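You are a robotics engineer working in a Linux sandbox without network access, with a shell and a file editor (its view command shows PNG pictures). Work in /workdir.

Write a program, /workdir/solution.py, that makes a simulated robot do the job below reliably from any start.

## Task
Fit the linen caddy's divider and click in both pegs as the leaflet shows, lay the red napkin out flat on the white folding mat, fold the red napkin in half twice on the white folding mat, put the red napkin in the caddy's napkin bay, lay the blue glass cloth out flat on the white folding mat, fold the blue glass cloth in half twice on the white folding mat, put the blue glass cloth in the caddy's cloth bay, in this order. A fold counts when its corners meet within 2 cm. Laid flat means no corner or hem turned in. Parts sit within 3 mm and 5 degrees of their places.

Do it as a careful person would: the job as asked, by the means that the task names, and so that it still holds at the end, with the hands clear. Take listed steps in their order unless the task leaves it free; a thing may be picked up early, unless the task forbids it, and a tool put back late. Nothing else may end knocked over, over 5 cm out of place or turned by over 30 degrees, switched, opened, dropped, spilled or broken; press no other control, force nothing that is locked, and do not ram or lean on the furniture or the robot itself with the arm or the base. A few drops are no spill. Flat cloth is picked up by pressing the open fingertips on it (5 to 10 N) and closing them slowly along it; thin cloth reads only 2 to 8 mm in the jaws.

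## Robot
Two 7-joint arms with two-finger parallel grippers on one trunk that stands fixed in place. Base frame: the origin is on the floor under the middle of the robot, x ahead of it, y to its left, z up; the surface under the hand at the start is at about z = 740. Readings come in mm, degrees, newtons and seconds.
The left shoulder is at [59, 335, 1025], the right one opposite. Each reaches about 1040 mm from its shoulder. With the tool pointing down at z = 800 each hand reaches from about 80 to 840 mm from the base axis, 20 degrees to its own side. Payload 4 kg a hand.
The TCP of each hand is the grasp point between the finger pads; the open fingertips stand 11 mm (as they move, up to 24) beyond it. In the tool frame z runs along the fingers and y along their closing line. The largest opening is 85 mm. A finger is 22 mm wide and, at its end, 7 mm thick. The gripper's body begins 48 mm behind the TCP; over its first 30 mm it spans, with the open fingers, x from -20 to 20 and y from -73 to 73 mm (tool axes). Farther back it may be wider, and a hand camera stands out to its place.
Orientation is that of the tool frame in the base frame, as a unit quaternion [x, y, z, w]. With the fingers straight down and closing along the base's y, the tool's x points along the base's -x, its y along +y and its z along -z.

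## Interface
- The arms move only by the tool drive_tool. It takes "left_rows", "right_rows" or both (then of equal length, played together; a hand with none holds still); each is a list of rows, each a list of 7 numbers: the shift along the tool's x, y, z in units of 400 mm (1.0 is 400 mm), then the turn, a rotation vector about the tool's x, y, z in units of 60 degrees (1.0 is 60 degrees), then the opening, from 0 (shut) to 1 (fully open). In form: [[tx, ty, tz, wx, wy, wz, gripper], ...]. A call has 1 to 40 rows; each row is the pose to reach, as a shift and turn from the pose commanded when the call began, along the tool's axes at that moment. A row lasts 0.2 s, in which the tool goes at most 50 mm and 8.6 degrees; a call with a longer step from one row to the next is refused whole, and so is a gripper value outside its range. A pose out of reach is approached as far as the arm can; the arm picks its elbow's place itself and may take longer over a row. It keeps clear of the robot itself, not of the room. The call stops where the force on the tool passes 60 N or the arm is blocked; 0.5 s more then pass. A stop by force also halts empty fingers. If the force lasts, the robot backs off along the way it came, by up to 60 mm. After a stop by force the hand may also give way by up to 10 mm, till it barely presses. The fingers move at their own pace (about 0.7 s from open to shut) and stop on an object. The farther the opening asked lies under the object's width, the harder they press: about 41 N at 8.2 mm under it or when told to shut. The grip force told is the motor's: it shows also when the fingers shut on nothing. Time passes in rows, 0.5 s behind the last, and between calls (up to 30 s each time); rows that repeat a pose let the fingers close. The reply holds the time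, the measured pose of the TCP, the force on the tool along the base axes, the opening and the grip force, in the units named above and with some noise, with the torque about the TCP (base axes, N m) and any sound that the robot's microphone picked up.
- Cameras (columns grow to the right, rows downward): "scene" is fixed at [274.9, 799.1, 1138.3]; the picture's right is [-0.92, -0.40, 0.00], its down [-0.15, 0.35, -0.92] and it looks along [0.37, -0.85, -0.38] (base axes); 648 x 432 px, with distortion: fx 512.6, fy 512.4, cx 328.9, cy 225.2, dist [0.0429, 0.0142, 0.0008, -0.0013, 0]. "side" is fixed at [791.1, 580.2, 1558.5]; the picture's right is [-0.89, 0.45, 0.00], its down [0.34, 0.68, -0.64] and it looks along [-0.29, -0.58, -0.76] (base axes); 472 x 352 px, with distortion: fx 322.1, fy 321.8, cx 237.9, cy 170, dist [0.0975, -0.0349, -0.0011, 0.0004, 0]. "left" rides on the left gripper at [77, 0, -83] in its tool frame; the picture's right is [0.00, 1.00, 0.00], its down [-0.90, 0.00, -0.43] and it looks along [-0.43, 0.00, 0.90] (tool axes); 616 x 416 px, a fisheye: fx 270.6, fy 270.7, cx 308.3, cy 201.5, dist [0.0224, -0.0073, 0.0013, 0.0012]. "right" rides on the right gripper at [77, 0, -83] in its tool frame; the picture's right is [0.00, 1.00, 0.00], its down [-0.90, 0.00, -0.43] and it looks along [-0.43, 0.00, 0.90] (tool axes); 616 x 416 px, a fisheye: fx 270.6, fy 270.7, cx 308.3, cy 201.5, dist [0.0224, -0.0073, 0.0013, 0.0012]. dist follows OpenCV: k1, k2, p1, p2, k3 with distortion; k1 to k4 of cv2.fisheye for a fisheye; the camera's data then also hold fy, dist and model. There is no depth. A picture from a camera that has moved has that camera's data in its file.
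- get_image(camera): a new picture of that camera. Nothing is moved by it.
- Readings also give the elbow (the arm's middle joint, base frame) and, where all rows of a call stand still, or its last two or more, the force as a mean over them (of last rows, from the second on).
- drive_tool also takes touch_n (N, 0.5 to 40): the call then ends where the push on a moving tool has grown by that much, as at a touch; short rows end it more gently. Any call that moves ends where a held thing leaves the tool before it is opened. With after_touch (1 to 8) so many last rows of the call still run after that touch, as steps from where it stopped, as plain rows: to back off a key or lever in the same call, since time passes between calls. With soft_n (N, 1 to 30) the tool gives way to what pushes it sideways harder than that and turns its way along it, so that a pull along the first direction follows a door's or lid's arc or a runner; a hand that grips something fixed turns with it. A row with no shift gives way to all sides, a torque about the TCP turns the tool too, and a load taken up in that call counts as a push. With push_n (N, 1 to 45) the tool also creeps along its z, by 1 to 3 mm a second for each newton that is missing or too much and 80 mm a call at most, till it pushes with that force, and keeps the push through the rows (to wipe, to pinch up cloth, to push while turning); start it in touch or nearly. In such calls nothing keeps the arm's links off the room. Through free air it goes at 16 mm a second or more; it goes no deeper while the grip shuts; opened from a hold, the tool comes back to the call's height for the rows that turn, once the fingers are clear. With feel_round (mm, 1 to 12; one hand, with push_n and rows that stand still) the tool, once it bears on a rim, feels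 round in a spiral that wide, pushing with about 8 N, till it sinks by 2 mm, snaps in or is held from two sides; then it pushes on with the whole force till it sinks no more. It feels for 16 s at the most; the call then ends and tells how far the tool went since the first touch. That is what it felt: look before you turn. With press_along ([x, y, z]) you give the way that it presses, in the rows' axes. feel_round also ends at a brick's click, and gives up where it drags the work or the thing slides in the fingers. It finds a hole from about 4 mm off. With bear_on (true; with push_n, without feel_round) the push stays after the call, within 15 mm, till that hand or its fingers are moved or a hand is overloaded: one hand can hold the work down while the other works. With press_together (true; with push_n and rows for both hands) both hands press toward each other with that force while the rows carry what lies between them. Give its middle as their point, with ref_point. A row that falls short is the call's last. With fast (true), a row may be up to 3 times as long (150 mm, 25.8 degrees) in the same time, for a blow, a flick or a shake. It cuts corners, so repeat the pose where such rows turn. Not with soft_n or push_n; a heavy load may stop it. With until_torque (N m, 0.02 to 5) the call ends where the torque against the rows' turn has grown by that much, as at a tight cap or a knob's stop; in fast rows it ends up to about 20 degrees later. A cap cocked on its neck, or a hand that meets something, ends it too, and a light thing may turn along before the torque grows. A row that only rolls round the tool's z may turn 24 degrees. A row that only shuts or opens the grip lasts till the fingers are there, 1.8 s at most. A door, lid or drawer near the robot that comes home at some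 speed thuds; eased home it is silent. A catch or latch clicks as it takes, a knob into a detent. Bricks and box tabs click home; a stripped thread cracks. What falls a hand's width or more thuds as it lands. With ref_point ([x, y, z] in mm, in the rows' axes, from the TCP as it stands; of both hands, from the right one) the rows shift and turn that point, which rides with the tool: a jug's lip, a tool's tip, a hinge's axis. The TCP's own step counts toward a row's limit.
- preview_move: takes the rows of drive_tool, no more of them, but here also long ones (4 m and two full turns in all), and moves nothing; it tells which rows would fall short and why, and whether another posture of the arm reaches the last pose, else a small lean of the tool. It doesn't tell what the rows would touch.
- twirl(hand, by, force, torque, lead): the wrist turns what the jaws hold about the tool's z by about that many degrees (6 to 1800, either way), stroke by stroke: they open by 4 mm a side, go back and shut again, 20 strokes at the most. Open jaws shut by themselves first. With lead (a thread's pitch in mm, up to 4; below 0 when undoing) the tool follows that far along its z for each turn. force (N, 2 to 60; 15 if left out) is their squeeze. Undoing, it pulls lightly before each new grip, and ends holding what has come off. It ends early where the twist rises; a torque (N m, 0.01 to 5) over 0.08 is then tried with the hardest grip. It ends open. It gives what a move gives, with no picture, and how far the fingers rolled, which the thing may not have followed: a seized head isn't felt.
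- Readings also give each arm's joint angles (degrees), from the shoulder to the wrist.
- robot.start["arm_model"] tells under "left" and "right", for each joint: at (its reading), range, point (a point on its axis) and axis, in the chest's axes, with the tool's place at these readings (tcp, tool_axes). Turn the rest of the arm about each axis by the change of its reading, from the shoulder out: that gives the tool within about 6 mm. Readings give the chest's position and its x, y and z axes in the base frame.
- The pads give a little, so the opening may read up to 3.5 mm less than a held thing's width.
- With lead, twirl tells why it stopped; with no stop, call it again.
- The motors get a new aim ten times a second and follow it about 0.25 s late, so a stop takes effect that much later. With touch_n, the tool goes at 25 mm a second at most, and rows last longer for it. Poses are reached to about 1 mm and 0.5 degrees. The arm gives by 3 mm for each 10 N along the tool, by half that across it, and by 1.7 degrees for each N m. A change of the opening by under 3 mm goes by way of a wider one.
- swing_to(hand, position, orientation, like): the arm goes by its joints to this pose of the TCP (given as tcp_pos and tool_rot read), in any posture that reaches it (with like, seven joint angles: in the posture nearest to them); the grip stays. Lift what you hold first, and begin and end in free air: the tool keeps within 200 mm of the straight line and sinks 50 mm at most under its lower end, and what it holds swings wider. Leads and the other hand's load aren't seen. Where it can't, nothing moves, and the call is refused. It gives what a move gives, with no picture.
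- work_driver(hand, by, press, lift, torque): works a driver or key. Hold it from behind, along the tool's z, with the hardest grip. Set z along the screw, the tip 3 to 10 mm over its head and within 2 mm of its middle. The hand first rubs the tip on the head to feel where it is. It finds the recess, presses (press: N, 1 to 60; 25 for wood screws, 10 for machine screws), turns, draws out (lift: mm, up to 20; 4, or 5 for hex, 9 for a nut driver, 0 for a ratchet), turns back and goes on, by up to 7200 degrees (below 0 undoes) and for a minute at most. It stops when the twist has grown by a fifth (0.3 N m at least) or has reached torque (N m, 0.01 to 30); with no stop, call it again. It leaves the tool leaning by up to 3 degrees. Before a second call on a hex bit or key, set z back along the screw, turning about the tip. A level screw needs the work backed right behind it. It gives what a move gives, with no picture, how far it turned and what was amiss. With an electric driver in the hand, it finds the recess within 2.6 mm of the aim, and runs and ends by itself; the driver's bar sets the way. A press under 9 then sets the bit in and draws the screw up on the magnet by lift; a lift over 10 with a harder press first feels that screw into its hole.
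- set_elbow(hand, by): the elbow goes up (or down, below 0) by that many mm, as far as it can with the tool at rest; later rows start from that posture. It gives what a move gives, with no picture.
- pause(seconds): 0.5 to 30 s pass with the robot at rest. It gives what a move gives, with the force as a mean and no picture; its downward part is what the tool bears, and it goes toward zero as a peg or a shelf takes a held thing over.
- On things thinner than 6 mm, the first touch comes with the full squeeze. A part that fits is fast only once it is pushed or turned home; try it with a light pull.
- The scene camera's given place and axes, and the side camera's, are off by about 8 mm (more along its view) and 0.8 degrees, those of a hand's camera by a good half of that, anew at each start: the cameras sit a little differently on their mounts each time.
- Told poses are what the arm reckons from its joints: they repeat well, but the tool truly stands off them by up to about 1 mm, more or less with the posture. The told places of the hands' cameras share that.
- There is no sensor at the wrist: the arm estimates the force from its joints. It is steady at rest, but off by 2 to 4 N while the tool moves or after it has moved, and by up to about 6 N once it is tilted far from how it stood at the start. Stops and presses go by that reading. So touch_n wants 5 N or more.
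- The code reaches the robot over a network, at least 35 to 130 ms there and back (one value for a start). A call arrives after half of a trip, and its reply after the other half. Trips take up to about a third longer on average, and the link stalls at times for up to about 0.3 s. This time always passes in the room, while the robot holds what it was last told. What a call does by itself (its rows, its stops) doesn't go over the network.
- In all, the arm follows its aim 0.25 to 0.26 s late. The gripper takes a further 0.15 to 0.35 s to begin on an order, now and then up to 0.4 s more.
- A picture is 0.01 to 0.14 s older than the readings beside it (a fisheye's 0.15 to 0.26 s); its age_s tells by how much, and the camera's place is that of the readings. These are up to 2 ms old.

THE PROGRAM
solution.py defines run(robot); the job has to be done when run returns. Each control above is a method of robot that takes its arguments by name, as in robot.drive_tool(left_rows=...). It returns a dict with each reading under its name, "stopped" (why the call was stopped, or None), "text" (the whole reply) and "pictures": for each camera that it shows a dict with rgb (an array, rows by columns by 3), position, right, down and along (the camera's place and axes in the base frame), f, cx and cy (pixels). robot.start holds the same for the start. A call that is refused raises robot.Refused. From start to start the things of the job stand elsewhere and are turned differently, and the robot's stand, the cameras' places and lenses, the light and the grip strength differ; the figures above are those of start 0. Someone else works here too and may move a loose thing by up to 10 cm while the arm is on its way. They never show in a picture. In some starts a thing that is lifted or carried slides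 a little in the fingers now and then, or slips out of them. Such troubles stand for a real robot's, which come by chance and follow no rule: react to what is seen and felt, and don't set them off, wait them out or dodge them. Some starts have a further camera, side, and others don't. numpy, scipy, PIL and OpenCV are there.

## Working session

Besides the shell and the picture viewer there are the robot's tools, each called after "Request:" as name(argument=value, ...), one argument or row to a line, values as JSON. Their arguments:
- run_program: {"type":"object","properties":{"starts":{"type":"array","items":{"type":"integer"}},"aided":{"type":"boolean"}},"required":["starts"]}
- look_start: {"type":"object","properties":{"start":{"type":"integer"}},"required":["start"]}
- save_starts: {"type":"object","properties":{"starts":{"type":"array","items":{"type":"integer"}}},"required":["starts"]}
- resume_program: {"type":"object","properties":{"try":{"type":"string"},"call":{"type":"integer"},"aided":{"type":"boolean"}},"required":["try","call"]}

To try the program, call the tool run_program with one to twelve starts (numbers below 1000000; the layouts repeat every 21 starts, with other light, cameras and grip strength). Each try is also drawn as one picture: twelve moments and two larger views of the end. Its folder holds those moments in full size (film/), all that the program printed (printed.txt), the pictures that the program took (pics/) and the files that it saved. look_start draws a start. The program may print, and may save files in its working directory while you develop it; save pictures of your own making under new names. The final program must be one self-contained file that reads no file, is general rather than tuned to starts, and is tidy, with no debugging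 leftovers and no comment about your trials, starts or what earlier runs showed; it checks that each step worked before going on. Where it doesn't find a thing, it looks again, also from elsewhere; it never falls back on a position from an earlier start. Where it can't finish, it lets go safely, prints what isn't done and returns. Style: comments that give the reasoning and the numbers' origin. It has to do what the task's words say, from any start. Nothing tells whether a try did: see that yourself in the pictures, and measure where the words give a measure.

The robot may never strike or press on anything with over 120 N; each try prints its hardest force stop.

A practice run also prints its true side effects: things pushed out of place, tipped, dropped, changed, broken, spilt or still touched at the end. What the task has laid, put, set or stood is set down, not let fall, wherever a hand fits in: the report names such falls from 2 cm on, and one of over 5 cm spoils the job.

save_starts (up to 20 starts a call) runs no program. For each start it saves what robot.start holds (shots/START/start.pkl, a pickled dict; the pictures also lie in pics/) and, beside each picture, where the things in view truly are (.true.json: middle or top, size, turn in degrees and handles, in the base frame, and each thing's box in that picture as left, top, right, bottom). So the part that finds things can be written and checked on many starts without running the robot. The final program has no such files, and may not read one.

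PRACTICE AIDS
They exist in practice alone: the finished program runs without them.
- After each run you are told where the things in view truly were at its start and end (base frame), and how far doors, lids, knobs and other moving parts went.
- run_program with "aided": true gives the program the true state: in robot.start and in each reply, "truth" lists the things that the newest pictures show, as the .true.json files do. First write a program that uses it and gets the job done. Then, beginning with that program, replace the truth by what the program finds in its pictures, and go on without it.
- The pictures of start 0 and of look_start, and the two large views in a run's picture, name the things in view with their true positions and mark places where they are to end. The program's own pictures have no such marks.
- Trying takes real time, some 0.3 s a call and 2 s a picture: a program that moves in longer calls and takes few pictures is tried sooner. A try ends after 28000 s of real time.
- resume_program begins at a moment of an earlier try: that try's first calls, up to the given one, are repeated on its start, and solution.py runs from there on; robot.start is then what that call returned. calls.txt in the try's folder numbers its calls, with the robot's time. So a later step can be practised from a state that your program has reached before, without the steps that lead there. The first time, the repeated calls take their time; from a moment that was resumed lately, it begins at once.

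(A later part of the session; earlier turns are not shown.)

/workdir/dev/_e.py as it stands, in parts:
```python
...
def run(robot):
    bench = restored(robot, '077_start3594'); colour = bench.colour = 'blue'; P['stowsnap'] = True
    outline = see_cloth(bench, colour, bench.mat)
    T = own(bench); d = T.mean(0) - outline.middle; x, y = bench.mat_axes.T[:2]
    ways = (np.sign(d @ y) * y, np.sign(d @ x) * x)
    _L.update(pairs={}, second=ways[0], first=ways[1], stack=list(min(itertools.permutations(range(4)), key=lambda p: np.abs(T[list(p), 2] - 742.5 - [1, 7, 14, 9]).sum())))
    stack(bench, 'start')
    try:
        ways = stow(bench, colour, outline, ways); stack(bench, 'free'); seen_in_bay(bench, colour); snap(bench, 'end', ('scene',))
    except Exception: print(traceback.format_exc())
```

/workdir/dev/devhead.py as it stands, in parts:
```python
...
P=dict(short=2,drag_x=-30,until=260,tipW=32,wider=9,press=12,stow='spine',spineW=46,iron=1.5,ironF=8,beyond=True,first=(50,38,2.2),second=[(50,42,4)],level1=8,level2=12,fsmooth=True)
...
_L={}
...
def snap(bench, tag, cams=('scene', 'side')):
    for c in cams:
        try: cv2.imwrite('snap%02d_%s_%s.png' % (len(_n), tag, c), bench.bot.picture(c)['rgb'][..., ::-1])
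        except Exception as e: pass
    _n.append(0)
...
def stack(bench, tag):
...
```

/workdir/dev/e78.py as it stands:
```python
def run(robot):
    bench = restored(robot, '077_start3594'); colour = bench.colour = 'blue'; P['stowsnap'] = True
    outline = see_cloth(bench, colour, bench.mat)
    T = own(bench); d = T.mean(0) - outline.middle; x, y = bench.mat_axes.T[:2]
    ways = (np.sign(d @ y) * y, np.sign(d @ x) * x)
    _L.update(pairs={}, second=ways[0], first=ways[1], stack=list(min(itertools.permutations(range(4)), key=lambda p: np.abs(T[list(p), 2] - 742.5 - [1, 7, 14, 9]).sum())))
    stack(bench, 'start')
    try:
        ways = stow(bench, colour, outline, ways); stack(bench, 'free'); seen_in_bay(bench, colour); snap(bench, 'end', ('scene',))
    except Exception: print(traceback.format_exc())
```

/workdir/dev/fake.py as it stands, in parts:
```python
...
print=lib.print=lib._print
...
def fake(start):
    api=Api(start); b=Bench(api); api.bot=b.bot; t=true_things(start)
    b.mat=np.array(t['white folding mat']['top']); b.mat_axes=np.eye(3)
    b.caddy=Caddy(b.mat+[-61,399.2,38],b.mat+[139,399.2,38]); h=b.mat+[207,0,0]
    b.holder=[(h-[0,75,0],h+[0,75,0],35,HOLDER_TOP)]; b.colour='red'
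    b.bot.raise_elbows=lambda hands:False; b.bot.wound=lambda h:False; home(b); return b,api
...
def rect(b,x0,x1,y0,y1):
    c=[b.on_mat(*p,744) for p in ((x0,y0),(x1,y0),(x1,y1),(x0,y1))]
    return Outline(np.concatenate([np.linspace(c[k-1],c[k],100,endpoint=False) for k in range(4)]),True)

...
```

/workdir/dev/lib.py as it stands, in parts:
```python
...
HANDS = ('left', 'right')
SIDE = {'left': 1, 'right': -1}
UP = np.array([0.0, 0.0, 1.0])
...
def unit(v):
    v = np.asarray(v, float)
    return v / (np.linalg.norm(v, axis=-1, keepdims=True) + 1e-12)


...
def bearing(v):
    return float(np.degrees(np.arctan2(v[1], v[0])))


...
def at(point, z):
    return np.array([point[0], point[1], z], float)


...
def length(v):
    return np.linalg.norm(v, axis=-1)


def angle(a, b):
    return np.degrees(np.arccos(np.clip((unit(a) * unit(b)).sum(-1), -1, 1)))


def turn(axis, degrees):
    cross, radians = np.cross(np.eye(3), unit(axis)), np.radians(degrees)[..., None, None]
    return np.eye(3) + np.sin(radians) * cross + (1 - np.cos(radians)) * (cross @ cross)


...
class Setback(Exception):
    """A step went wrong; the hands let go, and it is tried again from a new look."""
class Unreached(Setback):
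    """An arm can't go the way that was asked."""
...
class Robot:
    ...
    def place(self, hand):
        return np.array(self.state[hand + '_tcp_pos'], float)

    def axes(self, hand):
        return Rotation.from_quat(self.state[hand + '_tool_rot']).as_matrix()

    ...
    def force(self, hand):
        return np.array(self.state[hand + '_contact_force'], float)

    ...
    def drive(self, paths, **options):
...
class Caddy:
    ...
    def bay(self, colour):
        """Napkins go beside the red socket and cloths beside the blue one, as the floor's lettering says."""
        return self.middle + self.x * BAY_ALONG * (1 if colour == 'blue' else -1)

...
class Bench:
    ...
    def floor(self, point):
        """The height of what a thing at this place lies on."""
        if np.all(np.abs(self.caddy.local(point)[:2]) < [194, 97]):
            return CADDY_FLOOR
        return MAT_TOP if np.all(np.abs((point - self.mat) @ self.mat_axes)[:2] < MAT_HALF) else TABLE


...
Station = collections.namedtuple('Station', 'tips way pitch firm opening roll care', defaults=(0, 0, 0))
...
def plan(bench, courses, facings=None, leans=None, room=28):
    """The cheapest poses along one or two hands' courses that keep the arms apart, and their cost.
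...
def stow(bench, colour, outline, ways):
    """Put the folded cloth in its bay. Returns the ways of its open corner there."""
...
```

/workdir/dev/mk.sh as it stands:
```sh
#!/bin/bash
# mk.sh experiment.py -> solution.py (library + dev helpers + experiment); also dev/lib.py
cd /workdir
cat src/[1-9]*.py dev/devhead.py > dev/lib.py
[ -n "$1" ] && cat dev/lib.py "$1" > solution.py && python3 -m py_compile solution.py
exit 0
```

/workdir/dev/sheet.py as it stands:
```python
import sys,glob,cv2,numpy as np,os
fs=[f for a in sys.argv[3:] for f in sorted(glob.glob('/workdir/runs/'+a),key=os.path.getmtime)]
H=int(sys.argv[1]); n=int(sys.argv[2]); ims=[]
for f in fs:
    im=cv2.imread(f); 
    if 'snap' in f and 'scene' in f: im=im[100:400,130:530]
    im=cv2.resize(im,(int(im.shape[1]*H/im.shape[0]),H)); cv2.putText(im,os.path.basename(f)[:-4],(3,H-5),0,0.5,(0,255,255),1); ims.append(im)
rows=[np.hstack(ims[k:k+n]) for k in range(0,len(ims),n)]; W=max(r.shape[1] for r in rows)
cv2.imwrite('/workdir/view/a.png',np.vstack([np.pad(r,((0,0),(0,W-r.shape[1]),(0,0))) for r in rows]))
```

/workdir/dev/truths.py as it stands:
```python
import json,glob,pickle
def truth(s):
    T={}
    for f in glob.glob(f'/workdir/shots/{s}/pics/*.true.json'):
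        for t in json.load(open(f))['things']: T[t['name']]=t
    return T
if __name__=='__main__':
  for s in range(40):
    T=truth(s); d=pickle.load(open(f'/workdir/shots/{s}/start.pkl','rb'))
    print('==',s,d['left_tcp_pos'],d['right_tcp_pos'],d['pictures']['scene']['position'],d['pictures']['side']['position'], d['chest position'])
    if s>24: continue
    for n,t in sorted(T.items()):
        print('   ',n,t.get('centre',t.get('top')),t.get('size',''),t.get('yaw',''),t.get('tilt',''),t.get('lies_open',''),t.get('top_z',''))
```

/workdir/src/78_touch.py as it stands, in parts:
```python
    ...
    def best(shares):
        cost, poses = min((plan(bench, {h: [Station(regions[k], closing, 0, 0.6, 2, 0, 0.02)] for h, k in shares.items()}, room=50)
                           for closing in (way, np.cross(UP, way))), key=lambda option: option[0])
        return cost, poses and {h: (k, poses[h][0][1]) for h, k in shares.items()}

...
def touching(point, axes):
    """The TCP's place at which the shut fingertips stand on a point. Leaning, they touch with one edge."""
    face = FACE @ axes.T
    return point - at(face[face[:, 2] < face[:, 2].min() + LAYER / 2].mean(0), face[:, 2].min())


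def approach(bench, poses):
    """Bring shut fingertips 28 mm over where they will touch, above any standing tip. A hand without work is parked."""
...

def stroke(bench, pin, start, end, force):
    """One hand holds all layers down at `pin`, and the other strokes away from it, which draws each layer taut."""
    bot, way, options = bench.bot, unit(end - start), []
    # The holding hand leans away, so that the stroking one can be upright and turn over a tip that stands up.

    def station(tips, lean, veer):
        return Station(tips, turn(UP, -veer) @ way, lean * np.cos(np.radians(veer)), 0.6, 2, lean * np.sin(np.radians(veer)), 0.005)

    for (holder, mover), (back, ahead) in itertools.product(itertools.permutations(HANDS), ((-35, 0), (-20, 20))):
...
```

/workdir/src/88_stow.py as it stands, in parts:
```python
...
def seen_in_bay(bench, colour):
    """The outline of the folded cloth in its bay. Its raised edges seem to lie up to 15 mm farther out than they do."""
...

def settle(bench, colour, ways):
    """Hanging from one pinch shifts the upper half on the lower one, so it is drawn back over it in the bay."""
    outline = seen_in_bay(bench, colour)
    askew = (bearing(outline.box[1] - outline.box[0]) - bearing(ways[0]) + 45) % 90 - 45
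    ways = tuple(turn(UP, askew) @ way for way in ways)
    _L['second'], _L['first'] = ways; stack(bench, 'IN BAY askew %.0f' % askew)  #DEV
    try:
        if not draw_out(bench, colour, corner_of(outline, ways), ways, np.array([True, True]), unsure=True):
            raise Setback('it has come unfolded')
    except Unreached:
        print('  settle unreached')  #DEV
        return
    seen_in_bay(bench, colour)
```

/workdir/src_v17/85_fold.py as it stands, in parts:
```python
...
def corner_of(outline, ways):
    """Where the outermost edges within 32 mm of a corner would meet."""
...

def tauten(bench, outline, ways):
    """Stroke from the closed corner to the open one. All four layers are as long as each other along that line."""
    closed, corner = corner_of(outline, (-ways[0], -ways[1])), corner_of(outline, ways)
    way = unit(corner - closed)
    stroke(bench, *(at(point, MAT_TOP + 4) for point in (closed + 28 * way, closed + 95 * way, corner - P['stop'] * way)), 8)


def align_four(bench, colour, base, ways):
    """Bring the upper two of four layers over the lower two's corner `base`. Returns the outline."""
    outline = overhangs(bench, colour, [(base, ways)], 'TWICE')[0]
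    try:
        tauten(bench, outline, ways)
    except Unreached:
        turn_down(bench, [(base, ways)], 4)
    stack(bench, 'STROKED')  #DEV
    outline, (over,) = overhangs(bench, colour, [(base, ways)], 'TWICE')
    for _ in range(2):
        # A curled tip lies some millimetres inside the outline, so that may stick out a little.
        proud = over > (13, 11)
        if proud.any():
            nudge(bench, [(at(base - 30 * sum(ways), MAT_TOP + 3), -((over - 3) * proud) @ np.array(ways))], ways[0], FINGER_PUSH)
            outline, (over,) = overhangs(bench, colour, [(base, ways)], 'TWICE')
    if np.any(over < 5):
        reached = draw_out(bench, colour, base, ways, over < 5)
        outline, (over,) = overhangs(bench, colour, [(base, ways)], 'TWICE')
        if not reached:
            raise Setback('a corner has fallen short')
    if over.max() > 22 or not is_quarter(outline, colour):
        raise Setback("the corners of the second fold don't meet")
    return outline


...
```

```bash
cd /workdir/dev; cat > f16.py <<'E'
from fake import *
import time
for s in map(int,sys.argv[1:]):
    b,api=fake(s); print('start',s,b.mat[:2].round()); x,y=np.eye(3)[:2]
    lib.mark=lambda *a:0; lib.first_in_reach=lambda *a: (_ for _ in ()).throw(Setback('x'))
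    for col in ('red','blue'):
        for o,ways in ((rect(b,-149,7,-160,-4),(-y,-x)),(rect(b,-149,7,-10,146),(y,-x))):
            try: lib.stow(b,col,o,ways)
            except Setback as e: pass
E
timeout 100 python3 f16.py 3 10 1 16 5
```

```text
start 3 [448. -35.]
  stow options [7, 27, 19, 114, 31, 25, 11, 38] hang 184
  stow options [11, 55, 10, 23, 36, 94, 6, 34] hang 184
  stow options [8, 15, 110, 26, 45, 107, 58, 48] hang 184
  stow options [33, 20, 7, 15, 130, 112, 55, 44] hang 184
start 10 [598. -85.]
  stow options [5, 25, 12, 101, 56, 31, 17, 52] hang 184
  stow options [14, 48, 9, 27, 60, 76, 11, 47] hang 184
  stow options [27, 30, 119, 59, 82, 156, 155, 85] hang 184
  stow options [46, 41, 24, 51, 142, 161, 151, 77] hang 184
start 1 [ 398. -135.]
  stow options [10, 37, 20, 93, 5, 20, 9, 29] hang 184
  stow options [15, 49, 14, 23, 9, 70, 4, 24] hang 184
  stow options [9, 15, 144, 21, 17, 57, 29, 25] hang 184
  stow options [23, 20, 7, 15, 68, 62, 25, 21] hang 184
start 16 [447.  15.]
  stow options [8, 26, 23, 75, 50, 33, 15, 49] hang 184
  stow options [13, 60, 10, 25, 55, 118, 11, 46] hang 184
  stow options [8, 15, 61, 28, 58, 133, 72, 59] hang 184
  stow options [36, 20, 7, 15, 162, 137, 70, 54] hang 184
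start 5 [ 548. -185.]
  stow options [7, 28, 11, 131, 13, 20, 9, 31] hang 184
  stow options [74, 99, 69, 87, 18, 63, 3, 25] hang 184
  stow options [27, 25, 234, 53, 35, 91, 51, 47] hang 184
  stow options [100, 93, 81, 109, 82, 96, 45, 40] hang 184
```

Request:
resume_program(
  try="077_start3594",
  call=189,
  aided=true,
)

```text
start 3594: the program ran to its end; ended at 478 s after 19 calls; force stops 0; side effects: none; picture: runs/078_start3594/film.png
truly, at the start (base frame, mm): caddy divider middle [685.0, -76.0, 779.0], turned -94.0 degrees; red marker peg middle [747.0, -62.0, 754.0], turned 161.0 degrees; blue marker peg middle [669.0, 115.0, 754.0], turned 66.0 degrees; red napkin middle [398.0, -328.0, 759.0], its own corners [[420.0, -340.0, 741.0], [323.0, -248.0, 741.0], [317.0, -292.0, 741.0], [392.0, -376.0, 741.0]], 25% lying open; white folding mat top [448.0, -35.0, 742.0], turned 90.0 degrees; caddy's napkin bay top [389.0, 253.0, 744.0], turned 90.0 degrees; blue glass cloth middle [541.0, -462.0, 762.0], its own corners [[471.0, -461.0, 743.0], [511.0, -524.0, 741.0], [593.0, -514.0, 741.0], [527.0, -440.0, 741.0]], 23% lying open; caddy's cloth bay top [585.0, 253.0, 744.0], turned 90.0 degrees; parts holder middle [668.0, -74.0, 754.0], turned -94.0 degrees; linen caddy middle [487.0, 266.0, 760.0], turned 0.0 degrees; leaflet middle [884.0, -2.0, 873.0], turned -89.0 degrees
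truly, at the end (base frame, mm): caddy divider middle [685.0, -76.0, 779.0], turned -94.0 degrees; red marker peg middle [747.0, -62.0, 754.0], turned 161.0 degrees; blue marker peg middle [669.0, 115.0, 754.0], turned 66.0 degrees; red napkin middle [398.0, -328.0, 759.0], its own corners [[420.0, -340.0, 741.0], [323.0, -248.0, 741.0], [317.0, -292.0, 741.0], [392.0, -376.0, 741.0]], 25% lying open; white folding mat top [448.0, -35.0, 742.0], turned 90.0 degrees; caddy's napkin bay top [389.0, 253.0, 744.0], turned 90.0 degrees; blue glass cloth middle [591.0, 247.0, 749.0], its own corners [[676.0, 296.0, 762.0], [650.0, 319.0, 748.0], [668.0, 313.0, 745.0], [664.0, 313.0, 752.0]], 26% lying open; caddy's cloth bay top [585.0, 253.0, 744.0], turned 90.0 degrees; linen caddy middle [487.0, 266.0, 760.0], turned 0.0 degrees; test strip case middle [514.0, 545.0, 748.0], turned 5.0 degrees; descaler carton middle [389.0, 540.0, 749.0], turned -4.0 degrees
truly, parts that move: brown mailer right inner wall turns from 90 (shut) to 0 (open) degrees: 0 at the start, 0 to 0 on the way, 0 at the end; brown mailer right wall top turns from 90 (shut) to 0 (open) degrees: 0 at the start, 0 to 0 on the way, 0 at the end; brown mailer right outer wall turns from 90 (shut) to 0 (open) degrees: -0 at the start, -0 to -0 on the way, -0 at the end; brown mailer right back ear turns from 90 (shut) to 0 (open) degrees: 0 at the start, 0 to 0 on the way, 0 at the end; brown mailer right lid wing turns from 90 (shut) to 0 (open) degrees: 0 at the start, 0 to 0 on the way, 0 at the end; brown mailer right front ear turns from 90 (shut) to 0 (open) degrees: -0 at the start, -0 to -0 on the way, -0 at the end
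```

```bash
cd /workdir; d=$(ls -d runs/078*); cat $d/log.txt | cut -c1-200; ls $d
```

```text
LOOK 1 blue area 0.26 box [160.8 146.2] whole True
  TRUTH  t=439 [[-131, 168, 14], [-139, 154, 9], [-125, 159, 1], [-136, 155, 7]] open 0.27 top 24 d [16, 16, 13, 15, 16, 3]
   start t439 SPREAD 3d 17 L2-4 [[-4, 11], [9, 6], [-5, 14]] z [1, 7, 14, 9]
  stow options [10, 19, 5, 15, 111, 107, 50, 40] hang 165
   elbow left 89 dt 2.3 [54, 45, 20, 86, -16, 57, -74]
   q hover {'l': [54, 45, 20, 86, -16, 57, -74], 'r': [-2, 20, 33, 103, -16, 52, 21]}
 MOVE stow [46] [('c2', 190, -14, 'z1')]
  pinched [('l', 'W46', 'lean0', 3.5)]  l:c1[0, -149, -20]
   hanging t467 SPREAD 3d 36 L2-4 [[2, -7], [6, -33], [20, -5]] z [41, 44, 54, 59]
   down t472 SPREAD 3d 38 L2-4 [[-4, 0], [8, -17], [-18, 6]] z [3, 10, 20, 5]
   free t475 SPREAD 3d 37 L2-4 [[-4, 0], [8, -17], [-18, 6]] z [3, 10, 20, 6]
LOOK 2 blue area 0.28 box [143.5 167.2] whole True
  TRUTH  t=478 [[227, 331, 20], [201, 354, 6], [219, 348, 3], [215, 348, 10]] open 0.26 top 33 d [37, 19, 8, 23, 25, 15]
STOWED t=478 sides [144, 159, 147, 171] SPREAD xy 35 3d 37 L2-4 [[-4, 0], [8, -17], [-18, 6]] z [3, 10, 20, 6] top 33 in bay [-74. -78.] [94. 66.]
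CHECKPOINT STOWED t 477.5 real 1066 cpu 4
bench.pkl
calls.txt
film
film.png
log.txt
look01.jpg
look01.pkl
look02.jpg
look02.pkl
pics
printed.txt
snap01_hang_scene.png
snap02_down_scene.png
snap03_end_scene.png
solution.py
```

```bash
cd /workdir; cat > dev/snaps.py <<'E'
import sys,glob,cv2,numpy as np
d=glob.glob('/workdir/runs/%s*'%sys.argv[1])[0]; ims=[]
for f in sorted(glob.glob(d+'/snap*'))+sorted(glob.glob(d+'/look*.jpg')):
    im=cv2.imread(f)
    if 'snap' in f: im=im[60:432,0:420]
    else:
        h,w=im.shape[:2]; im=im[h//2-170:h//2+170,w//2-170:w//2+170] if h>400 else im
    ims.append(cv2.resize(im,(int(im.shape[1]*420/im.shape[0]),420),interpolation=cv2.INTER_CUBIC))
rows=[np.hstack(ims[k:k+3]) for k in range(0,len(ims),3)]; W=max(r.shape[1] for r in rows)
cv2.imwrite('/workdir/view/a.png',np.vstack([np.pad(r,((0,0),(0,W-r.shape[1]),(0,0))) for r in rows]))
E
python3 dev/snaps.py 078
```

```text
(no output)
```

View /workdir/view/a.png

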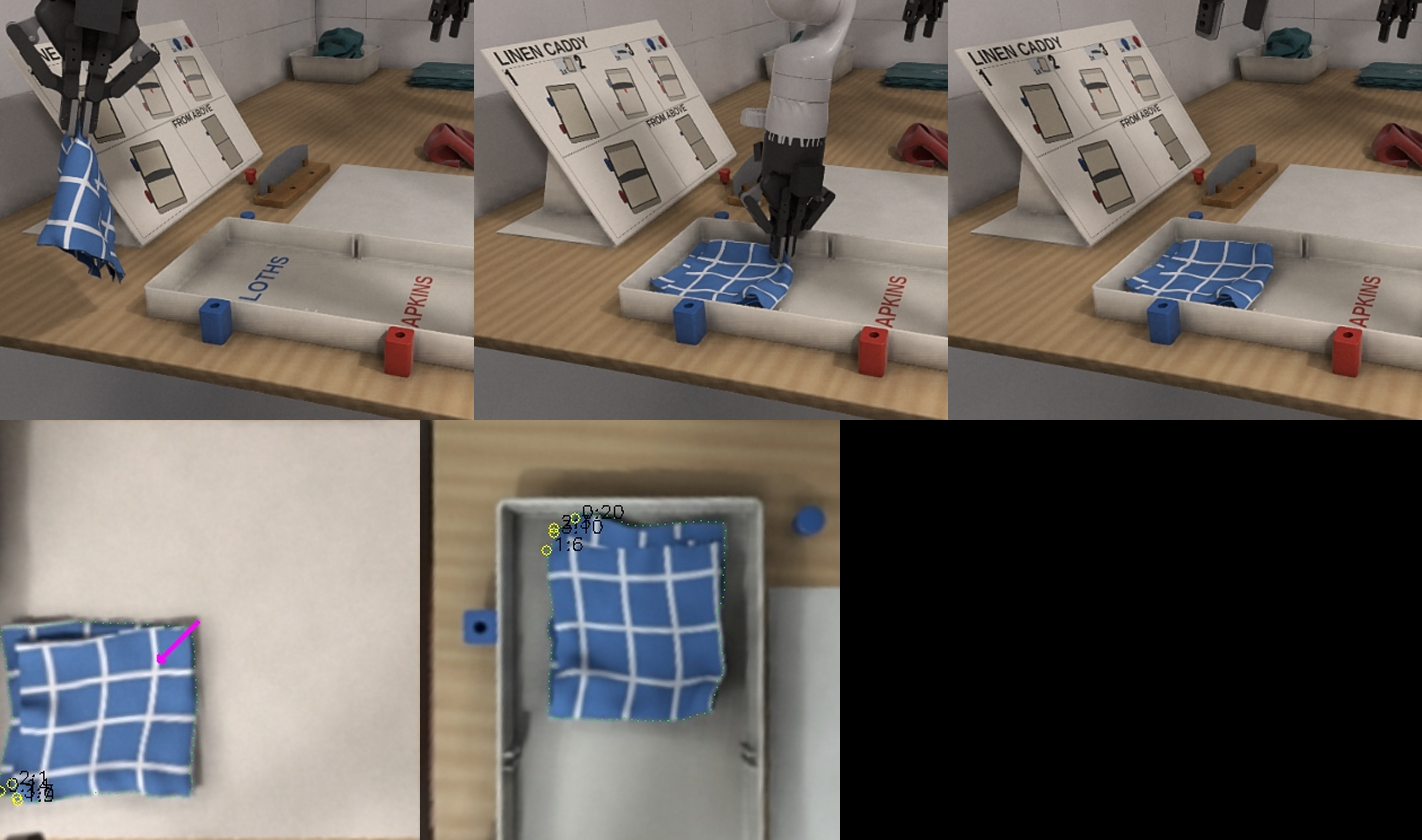

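```bash
cd /workdir; for r in 073 074 075 076; do for d in runs/$r*; do if grep -q "stow options" $d/log.txt; then echo "== $d"; grep "TWICE t=\|STOWED t=\|  free t\|hanging t" $d/log.txt | tail -4| sed 's/sides \[[^]]*\] //; s/SPREAD //; s/, /,/g; s/^ *//' | cut -c1-100; grep -A4 "stow options" $d/log.txt | grep pinched | cut -c1-130; fi; done; done | head -70; echo; for d in runs/07[67]*; do grep -B3 "CHECKPOINT once" $d/log.txt | grep "ONCE t=\|overs" | sed 's/sides \[[^]]*\] //; s/\.0//g' | tr '\n' ' ' | cut -c1-170; grep -m1 "TWICE t=" $d/log.txt | sed 's/.*L2-4/L2-4/'; done
```

```text
== runs/073_start2633
TWICE t=432 xy 26 3d 30 L2-4 [[-3,6],[12,10],[18,19]] z [1,2,1,16] top 24
hanging t459 3d 259 L2-4 [[50,23],[86,0],[93,2]] z [36,21,253,276]
free t468 3d 224 L2-4 [[36,36],[-52,209],[-59,215]] z [0,8,4,26]
STOWED t=473 xy 223 3d 224 L2-4 [[-36,-36],[-209,52],[-215,59]] z [0,8,4,26] top 49 in bay [ -98. -1
  pinched [('l', 'W44', 'lean0', 3.5)]  l:c3[-1, 2, 7] l:c2[-9, 6, -1] l:c0[-5, 0, 13] l:c1[-3, 29, -12]
  pinched [('l', 'W44', 'lean0', 2.4)]  l:c3[1, 8, -2] l:c2[-9, 15, -6] l:c1[-1, 17, -11] l:c0[-4, 1, 22]
== runs/074_start2793
TWICE t=390 xy 24 3d 25 L2-4 [[0,6],[7,10],[-2,-12]] z [1,2,9,16] top 21
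hanging t413 3d 52 L2-4 [[26,12],[33,17],[45,-2]] z [48,56,50,74]
free t420 3d 24 L2-4 [[2,0],[13,-2],[-6,-15]] z [3,5,12,19]
STOWED t=422 xy 23 3d 24 L2-4 [[0,-2],[2,-13],[15,6]] z [3,5,12,19] top 29 in bay [-81. -67.] [84. 9
  pinched [('l', 'W50', 'lean0', 8.4)]  l:c3[-50, 86, -11]
== runs/074_start2838
TWICE t=391 xy 17 3d 17 L2-4 [[-10,8],[7,8],[-7,-2]] z [1,6,7,10] top 26
hanging t419 3d 51 L2-4 [[-15,-24],[-21,-26],[-17,-30]] z [28,56,42,65]
free t426 3d 36 L2-4 [[24,-14],[8,-12],[30,-19]] z [3,8,8,9]
STOWED t=429 xy 36 3d 36 L2-4 [[14,24],[12,8],[19,30]] z [3,8,8,9] top 31 in bay [-76. -77.] [74. 94
  pinched [('l', 'W50', 'lean0', 3.6)]  l:c1[49, 99, -18]
== runs/074_start2860
TWICE t=405 xy 10 3d 12 L2-4 [[3,-5],[4,3],[7,-7]] z [1,1,5,8] top 21
hanging t434 3d 27 L2-4 [[-3,6],[-14,9],[-21,3]] z [40,44,45,56]
free t441 3d 15 L2-4 [[2,5],[0,14],[9,7]] z [3,4,7,13]
STOWED t=457 xy 14 3d 15 L2-4 [[-5,2],[-14,0],[-7,9]] z [3,4,7,13] top 26 in bay [-78. -75.] [92. 94
  pinched [('l', 'W50', 'lean-3', 2.7)]  l:c3[67, 90, -19]
== runs/074_start2974
TWICE t=339 xy 23 3d 23 L2-4 [[10,3],[-4,1],[-11,-7]] z [1,5,4,8] top 27
hanging t360 3d 73 L2-4 [[27,22],[19,35],[23,40]] z [21,31,62,77]
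free t367 3d 56 L2-4 [[-6,16],[-37,29],[-47,31]] z [3,7,3,5]
STOWED t=370 xy 56 3d 56 L2-4 [[16,6],[29,37],[31,47]] z [3,7,3,5] top 23 in bay [-68. -86.] [90. 92
  pinched [('l', 'W50', 'lean0', 9.9)]  l:c2[55, 99, -19]
== runs/074_start2998
TWICE t=458 xy 18 3d 21 L2-4 [[-7,3],[-4,-3],[-18,4]] z [1,1,5,12] top 26
hanging t479 3d 55 L2-4 [[22,3],[34,-5],[36,6]] z [21,37,36,62]
free t486 3d 36 L2-4 [[-16,-2],[-13,-13],[-35,-1]] z [3,7,9,13]
STOWED t=491 xy 35 3d 36 L2-4 [[2,16],[13,13],[1,35]] z [3,7,9,13] top 25 in bay [-72. -72.] [80. 92
  pinched [('l', 'W50', 'lean0', 2.7)]  l:c3[-65, 93, -15]
== runs/076_start3342
hanging t475 3d 172 L2-4 [[21,12],[57,-8],[11,-87]] z [88,72,83,212]
free t482 3d 153 L2-4 [[21,-5],[66,-12],[-62,-95]] z [5,3,24,25]
STOWED t=485 xy 153 3d 153 L2-4 [[5,-21],[12,-66],[95,62]] z [5,3,24,25] top 51 in bay [-99. -67.] [
STOWED t=498 xy 173 3d 173 L2-4 [[13,-16],[9,-75],[102,71]] z [6,3,14,24] top 51 in bay [-106.  -67.
  pinched [('l', 'W50', 'lean0', 3.5)]  l:c3[40, -25, 7]
== runs/076_start3364
hanging t514 3d 34 L2-4 [[8,5],[31,14],[12,20]] z [53,52,52,57]
free t521 3d 32 L2-4 [[2,-1],[6,-11],[-6,15]] z [7,8,17,3]
STOWED t=525 xy 29 3d 32 L2-4 [[1,-2],[11,-6],[-15,6]] z [7,8,17,3] top 36 in bay [-92. -69.] [80. 9
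STOWED t=554 xy 24 3d 27 L2-4 [[2,-3],[9,-9],[-14,-2]] z [6,7,16,3] top 29 in bay [-93. -70.] [80. 9
  pinched [('l', 'W50', 'lean0', 2.8)]  l:c2[-69, 84, -23]
== runs/076_start3410
hanging t445 3d 39 L2-4 [[3,10],[-10,9],[-20,-10]] z [49,42,51,67]
free t452 3d 30 L2-4 [[7,-9],[-2,-7],[-16,10]] z [3,4,16,7]
STOWED t=457 xy 30 3d 30 L2-4 [[-9,-7],[-7,2],[10,16]] z [3,4,16,7] top 32 in bay [-80. -76.] [105. 
STOWED t=460 xy 30 3d 30 L2-4 [[-9,-7],[-7,2],[10,16]] z [3,4,16,7] top 32 in bay [-79. -76.] [105. 
== runs/076_start3433
hanging t461 3d 55 L2-4 [[27,31],[50,-18],[37,4]] z [59,79,70,71]
free t468 3d 52 L2-4 [[-2,2],[13,-47],[11,-23]] z [5,6,12,6]
STOWED t=471 xy 51 3d 52 L2-4 [[-2,2],[47,-13],[23,-11]] z [5,6,12,6] top 36 in bay [-98. -67.] [77.
STOWED t=474 xy 51 3d 52 L2-4 [[-2,2],[47,-13],[23,-11]] z [5,6,12,6] top 36 in bay [-98. -67.] [77.
  pinched [('l', 'W50', 'lean0', 3.6)]  l:c3[-42, 106, -20]

L2-4 [[-8, 7], [0, -6], [-23, -22]] z [1, 5, 18, 17] top 32
L2-4 [[-1, -1], [-17, -34], [-9, -31]] z [8, 9, 15, 14] top 24
L2-4 [[-1, -3], [-18, -17], [-16, -27]] z [1, 3, 13, 14] top 29
L2-4 [[-5, 2], [-23, -25], [-23, -23]] z [6, 7, 11, 14] top 32
ONCE t=423 l(ahead -15 in 9 z 14/17) r(ahead 16 in 42 z 1/1) top 25    overs [[10, 7], [5, -6]] ONCE t=513 l(ahead -17 in 8 z 11/25) r(ahead 21 in 11 z 1/1) top 35    ove
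ONCE t=362 l(ahead 4 in 3 z 8/1) r(ahead 9 in -2 z 1/2) top 17    overs [[5, 1], [7, 2]] 
L2-4 [[-6, 7], [-8, -12], [-19, -27]] z [1, 8, 18, 7] top 27
ONCE t=407 l(ahead 5 in 2 z 6/1) r(ahead 14 in -4 z 11/1) top 13    overs [[9, 0], [3, 1]] 
L2-4 [[-7, 3], [-2, -4], [-27, -27]] z [1, 6, 6, 19] top 27
ONCE t=302 l(ahead 2 in 3 z 12/4) r(ahead -2 in -5 z 5/1) top 17    overs [[5, 0], [7, 6]] 
L2-4 [[-10, 0], [-5, -2], [-28, -14]] z [5, 11, 10, 8] top 27
ONCE t=397 l(ahead 7 in -0 z 6/1) r(ahead -0 in 7 z 10/11) top 14    overs [[1, -0], [7, 1]] 
L2-4 [[-7, -3], [-14, -17], [-33, -30]] z [11, 8, 15, 11] top 28
ONCE t=380 l(ahead 17 in -1 z 4/1) r(ahead 5 in 7 z 12/1) top 30    overs [[8, -2], [11, 3]] 
L2-4 [[-11, 7], [-24, 4], [-26, -24]] z [1, 11, 4, 16] top 33
ONCE t=518 l(ahead -4 in -3 z 2/1) r(ahead 22 in -4 z 6/1) top 14    overs [[-3, 4], [8, 5]] 
ONCE t=286 l(ahead 9 in -10 z 15/0) r(ahead -0 in 10 z 11/4) top 15    overs [[4, 0], [1, 3]] 
L2-4 [[-12, -3], [-15, -6], [-37, -22]] z [3, 10, 6, 10] top 28
ONCE t=360 l(ahead 12 in 1 z 1/1) r(ahead 7 in 6 z 12/1) top 17    overs [[10, -2], [11, 2]] 
L2-4 [[-11, 2], [-16, -9], [-27, -28]] z [1, 13, 16, 20] top 27
```

```bash
cd /workdir; python3 - <<'E'
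s=open('src/78_touch.py').read()
i=s.index('def stroke(')
new='''def stroke_plan(bench, root, tip):
    """The cheapest way for one hand to hold cloth down near `root` and the other to stroke on toward `tip`.

    Returns its cost, the holding and the stroking hand, their poses, and the stroke's shift."""
    way, options = unit(tip - root), [(np.inf,)]

    def station(tips, lean, veer):
        return Station(tips, turn(UP, -veer) @ way, lean * np.cos(np.radians(veer)), 0.6, 2, lean * np.sin(np.radians(veer)), 0.005)

    # The holding hand leans away, so that the stroking one can be upright. Beside a wall it has to stand farther in.
    for inset, (holder, mover), (back, ahead) in itertools.product((28, 48, 64), itertools.permutations(HANDS), ((-35, 0), (-20, 20))):
        pin, start, end = root + inset * way, root + (inset + 67) * way, tip
        for veers in itertools.product((0, 90), repeat=2) if way[1] * SIDE[mover] > 0 and min(options)[0] > inset - 20 else ():
            cost, poses = plan(bench, {holder: [station([pin], back, veers[0])],
                                       mover: [station([start, (start + end) / 2, end], ahead, veers[1])]}, room=20)
            if poses:
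                poses = {h: (touching(point, poses[h][0][1]), poses[h][0][1]) for h, point in ((holder, pin), (mover, start))}
                options.append((cost + 0.6 * ahead + 0.05 * veers[1] + inset - 28, len(options), holder, mover, poses, end - start))
    cost, *best = min(options)
    print('   stroke options', [round(min(o[0], 999)) for o in options[1:]], best[1:2])  #DEV
    return (cost, *best[1:])


def stroke(bench, root, tip):
    """Stroking away from where all layers are held down draws each of them taut."""
    cost, *best = stroke_plan(bench, root, tip)
    if cost > 150:
        raise Unreached('no fingertip gets there')
    holder, mover, poses, shift = best
    bot, way, count = bench.bot, unit(shift), int(length(shift) / 14) + 1
    approach(bench, poses)
    bot.drive({h: [(place + rise * UP, axes, 0) for rise in (16, 5, 5, 5, 5)] for h, (place, axes) in poses.items()}, push_n=8)
    for _ in range(count):
        bot.drive({h: [(bot.place(h) + share * (h == mover) * shift / count, bot.axes(h), 0) for share in (0.5, 1)]
                   for h in poses}, push_n=8)
        print(' %.0f/%.0f' % (-bot.force(mover) @ way, bot.force(mover)[2]), end='')  #DEV
        # Sliding takes up to 11 N. More means that a pleat has wrapped round the fingertip and would cling to it.
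        if -bot.force(mover) @ way > 13:
            bot.drive({mover: [(bot.place(mover) - back * way + back / 4 * UP, bot.axes(mover), 0) for back in (6, 14)]})
            break
    print('   stroke end', [(h[0], 'z%.1f' % (bot.place(h) - poses[h][0])[2], bot.force(h).round().tolist(), 'tilt%.0f' % angle(bot.axes(h)[:, 2], -UP)) for h in poses], bot.state['stopped'] or '')  #DEV
    # The cloth is held until the stroking fingers have opened and left it. Then the hands part, to have room for turning.
    for hand, apart in ((mover, way), (holder, -way)):
        bot.drive({hand: [(bot.place(hand) + rise * UP + off * apart, bot.axes(hand), 8)
                          for rise, off in ((2, 0), (4, 0), (10, 0), (20, 0), (40, 0), (70, 5), (90, 35), (100, 60))]})
'''
open('src/78_touch.py','w').write(s[:i]+new)
s=open('src/85_fold.py').read()
i=s.index('def tauten('); j=s.index('def align_four')
s=s[:i]+'''def diagonal(bench, outline, ways):
    """The line to stroke along, from the closed corner to the open one. All four layers are equally long on it."""
    closed, corner = corner_of(outline, (-ways[0], -ways[1])), corner_of(outline, ways)
    # The top layer has the longest way round the last crease, so the stroke veers off from that. It ends before
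    # the tips, which would wrap round the finger.
    tip = corner - P['stop'] * unit(sum(ways)) + P['veer'] * unit(ways[0] - ways[1])
    return at(closed, bench.floor(outline.middle) + 4), at(tip, bench.floor(outline.middle) + 4)


'''+s[j:]
s=s.replace("        tauten(bench, outline, ways)\n","        stroke(bench, *diagonal(bench, outline, ways))\n")
open('src/85_fold.py','w').write(s)
E
echo "P.update(veer=8)" >> dev/devhead.py; dev/mk.sh; cd dev; cat > f17.py <<'E'
from fake import *
import time,io,contextlib
for s in map(int,sys.argv[1:]):
    b,api=fake(s); x,y=np.eye(3)[:2]; out='%2d %s'%(s,b.mat[:2].round()); t=time.time()
    for col in ('red','blue'):
        out+=' '+col
        for sy,sx in ((1,1),(1,-1),(-1,1),(-1,-1)):   # direction of drawing in
            c=b.caddy.bay(col)-b.mat+[5*sx,5*sy,0]; o=rect(b,c[0]-76,c[0]+76,c[1]-76,c[1]+76)
            with contextlib.redirect_stdout(io.StringIO()): r=lib.stroke_plan(b,*lib.diagonal(b,o,(-sy*y,-sx*x)))
            out+=' %4.0f'%min(r[0],999)+('/%d'%lib.length(r[-1]) if len(r)>1 else '')
    print(out,'%.1f'%(time.time()-t))
E
timeout 200 python3 f17.py 3 0 10 11 & timeout 200 python3 f17.py 1 16 5 4; wait
```

```text
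 3 [448. -35.] red   38/62   49/62   44/62   47/62 blue   66/62   80/62   49/62   48/62 29.7
 0 [498. -35.] red   38/62   30/78   42/62   46/62 blue   82/98  999   57/98   48/62 30.7
10 [598. -85.] red   39/62   37/78   41/62   36/78 blue  104/98  999   71/98   49/62 28.0
11 [598. -35.] red   43/78   43/62   45/62   36/78 blue  159/98   98/98   71/98   49/62 27.6
 1 [ 398. -135.] red   38/62   61/62   45/62  999 blue   36/62   41/62   41/78   50/62 28.8
16 [447.  15.] red   39/62   41/78   44/62   37/78 blue   82/98  999   54/62   48/62 30.0
 5 [ 548. -185.] red   38/62   44/62   39/62   51/62 blue   57/62   55/62   66/62   45/62 32.1
 4 [ 498. -135.] red   38/62   44/62   41/62   49/62 blue   40/78   47/62   48/62   46/62 30.0
```

```bash
cd /workdir; python3 - <<'E'
s=open('src/88_stow.py').read()
i=s.index('def settle(')
s=s[:i]+'''def settle(bench, colour, ways):
    """Hanging curls the layers apart, so they are stroked together again in the bay."""
    outline = seen_in_bay(bench, colour)
    askew = (bearing(outline.box[1] - outline.box[0]) - bearing(ways[0]) + 45) % 90 - 45
    ways = tuple(turn(UP, askew) @ way for way in ways)
    _L['second'], _L['first'] = ways; stack(bench, 'IN BAY askew %.0f' % askew)  #DEV
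    try:
        stroke(bench, *diagonal(bench, outline, ways))
    except Unreached:
        print('  settle unreached')  #DEV
        return
    stack(bench, 'SETTLED')  #DEV
    seen_in_bay(bench, colour)
'''
open('src/88_stow.py','w').write(s)
s=open('dev/e78.py').read()
s=s.replace("seen_in_bay(bench, colour); snap(bench, 'end', ('scene',))","settle(bench, colour, ways); P['veer'] = 16; settle(bench, colour, ways)").replace("P['stowsnap'] = True","")
s=s.replace("bench.colour = 'blue'; ","bench.colour = 'blue'")
open('dev/e79.py','w').write(s)
E
cat dev/setup_part.py dev/e79.py > dev/_e.py; dev/mk.sh dev/_e.py
```

```text
(no output)
```

Request:
resume_program(
  try="077_start3594",
  call=189,
  aided=true,
)

```text
start 3594: the program ran to its end; ended at 484 s after 20 calls; force stops 0; side effects: none; picture: runs/079_start3594/film.png
truly, at the start (base frame, mm): caddy divider middle [685.0, -76.0, 779.0], turned -94.0 degrees; red marker peg middle [747.0, -62.0, 754.0], turned 161.0 degrees; blue marker peg middle [669.0, 115.0, 754.0], turned 66.0 degrees; red napkin middle [398.0, -328.0, 759.0], its own corners [[420.0, -340.0, 741.0], [323.0, -248.0, 741.0], [317.0, -292.0, 741.0], [392.0, -376.0, 741.0]], 25% lying open; white folding mat top [448.0, -35.0, 742.0], turned 90.0 degrees; caddy's napkin bay top [389.0, 253.0, 744.0], turned 90.0 degrees; blue glass cloth middle [541.0, -462.0, 762.0], its own corners [[471.0, -461.0, 743.0], [511.0, -524.0, 741.0], [593.0, -514.0, 741.0], [527.0, -440.0, 741.0]], 23% lying open; caddy's cloth bay top [585.0, 253.0, 744.0], turned 90.0 degrees; parts holder middle [668.0, -74.0, 754.0], turned -94.0 degrees; linen caddy middle [487.0, 266.0, 760.0], turned 0.0 degrees; leaflet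 middle [884.0, -2.0, 873.0], turned -89.0 degrees
truly, at the end (base frame, mm): caddy divider middle [685.0, -76.0, 779.0], turned -94.0 degrees; red marker peg middle [747.0, -62.0, 754.0], turned 161.0 degrees; blue marker peg middle [669.0, 115.0, 754.0], turned 66.0 degrees; red napkin middle [398.0, -328.0, 759.0], its own corners [[420.0, -340.0, 741.0], [323.0, -248.0, 741.0], [317.0, -292.0, 741.0], [392.0, -376.0, 741.0]], 25% lying open; white folding mat top [448.0, -35.0, 742.0], turned 90.0 degrees; caddy's napkin bay top [389.0, 253.0, 744.0], turned 90.0 degrees; blue glass cloth middle [596.0, 238.0, 750.0], its own corners [[670.0, 266.0, 777.0], [666.0, 300.0, 750.0], [675.0, 302.0, 745.0], [672.0, 279.0, 768.0]], 27% lying open; caddy's cloth bay top [585.0, 253.0, 744.0], turned 90.0 degrees; linen caddy middle [487.0, 266.0, 760.0], turned 0.0 degrees; test strip case middle [514.0, 545.0, 748.0], turned 5.0 degrees; descaler carton middle [389.0, 540.0, 749.0], turned -4.0 degrees
truly, parts that move: brown mailer right inner wall turns from 90 (shut) to 0 (open) degrees: 0 at the start, 0 to 0 on the way, 0 at the end; brown mailer right wall top turns from 90 (shut) to 0 (open) degrees: 0 at the start, 0 to 0 on the way, 0 at the end; brown mailer right outer wall turns from 90 (shut) to 0 (open) degrees: -0 at the start, -0 to -0 on the way, -0 at the end; brown mailer right back ear turns from 90 (shut) to 0 (open) degrees: 0 at the start, 0 to 0 on the way, 0 at the end; brown mailer right lid wing turns from 90 (shut) to 0 (open) degrees: 0 at the start, 0 to 0 on the way, 0 at the end; brown mailer right front ear turns from 90 (shut) to 0 (open) degrees: -0 at the start, -0 to -0 on the way, -0 at the end
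```

```bash
cd /workdir; d=$(ls -d runs/079*); grep -v "CHECKPOINT\|TRUTH\|^   q " $d/log.txt | cut -c1-200; python3 dev/sheet.py 330 4 '079*/look*.jpg'
```

```text
LOOK 1 blue area 0.27 box [160.  147.6] whole False
LOOK 2 blue area 0.26 box [158.5 146.1] whole True
   start t442 SPREAD 3d 17 L2-4 [[-4, 11], [9, 6], [-5, 14]] z [1, 7, 14, 9]
  stow options [10, 19, 5, 15, 107, 107, 50, 40] hang 166
   elbow left 89 dt 2.2 [53, 46, 19, 85, -16, 57, -75]
 MOVE stow [46] [('c2', 192, -15, 'z1')]
  pinched [('l', 'W46', 'lean0', 3.3)]  l:c1[2, -147, -19]
   hanging t469 SPREAD 3d 49 L2-4 [[-16, -17], [4, -27], [29, -6]] z [42, 47, 58, 62]
   down t474 SPREAD 3d 48 L2-4 [[-3, -23], [-5, -36], [-8, -2]] z [3, 26, 35, 8]
   free t477 SPREAD 3d 48 L2-4 [[-3, -23], [-5, -36], [-9, -2]] z [3, 26, 35, 8]
LOOK 3 blue area 0.29 box [152.5 168.4] whole True
STOWED t=479 sides [139, 162, 142, 169] SPREAD xy 36 3d 48 L2-4 [[-3, -23], [-5, -36], [-9, -2]] z [3, 26, 35, 8] top 35 in bay [-75. -96.] [99. 65.]
   IN BAY askew -6 t479 SPREAD 3d 48 L2-4 [[0, -23], [-1, -36], [-9, -3]] z [3, 26, 35, 8]
   stroke options [701, 708, 698, 632, 714, 634, 715, 633, 710, 644, 712, 652, 712, 664, 663, 677, 749, 682, 749] ['right']
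  settle unreached
LOOK 4 blue area 0.29 box [153.5 168. ] whole True
STOWED t=484 sides [141, 160, 143, 169] SPREAD xy 36 3d 48 L2-4 [[-3, -23], [-5, -36], [-9, -2]] z [3, 26, 35, 8] top 35 in bay [-76. -97.] [98. 65.]
   IN BAY askew -6 t484 SPREAD 3d 48 L2-4 [[-1, -23], [-1, -36], [-9, -3]] z [3, 26, 35, 8]
   stroke options [636, 574, 638, 632, 582, 640, 573, 656, 570, 652, 597, 658, 587, 658, 615, 681, 613, 679, 622, 685, 626, 685] ['right']
  settle unreached
```

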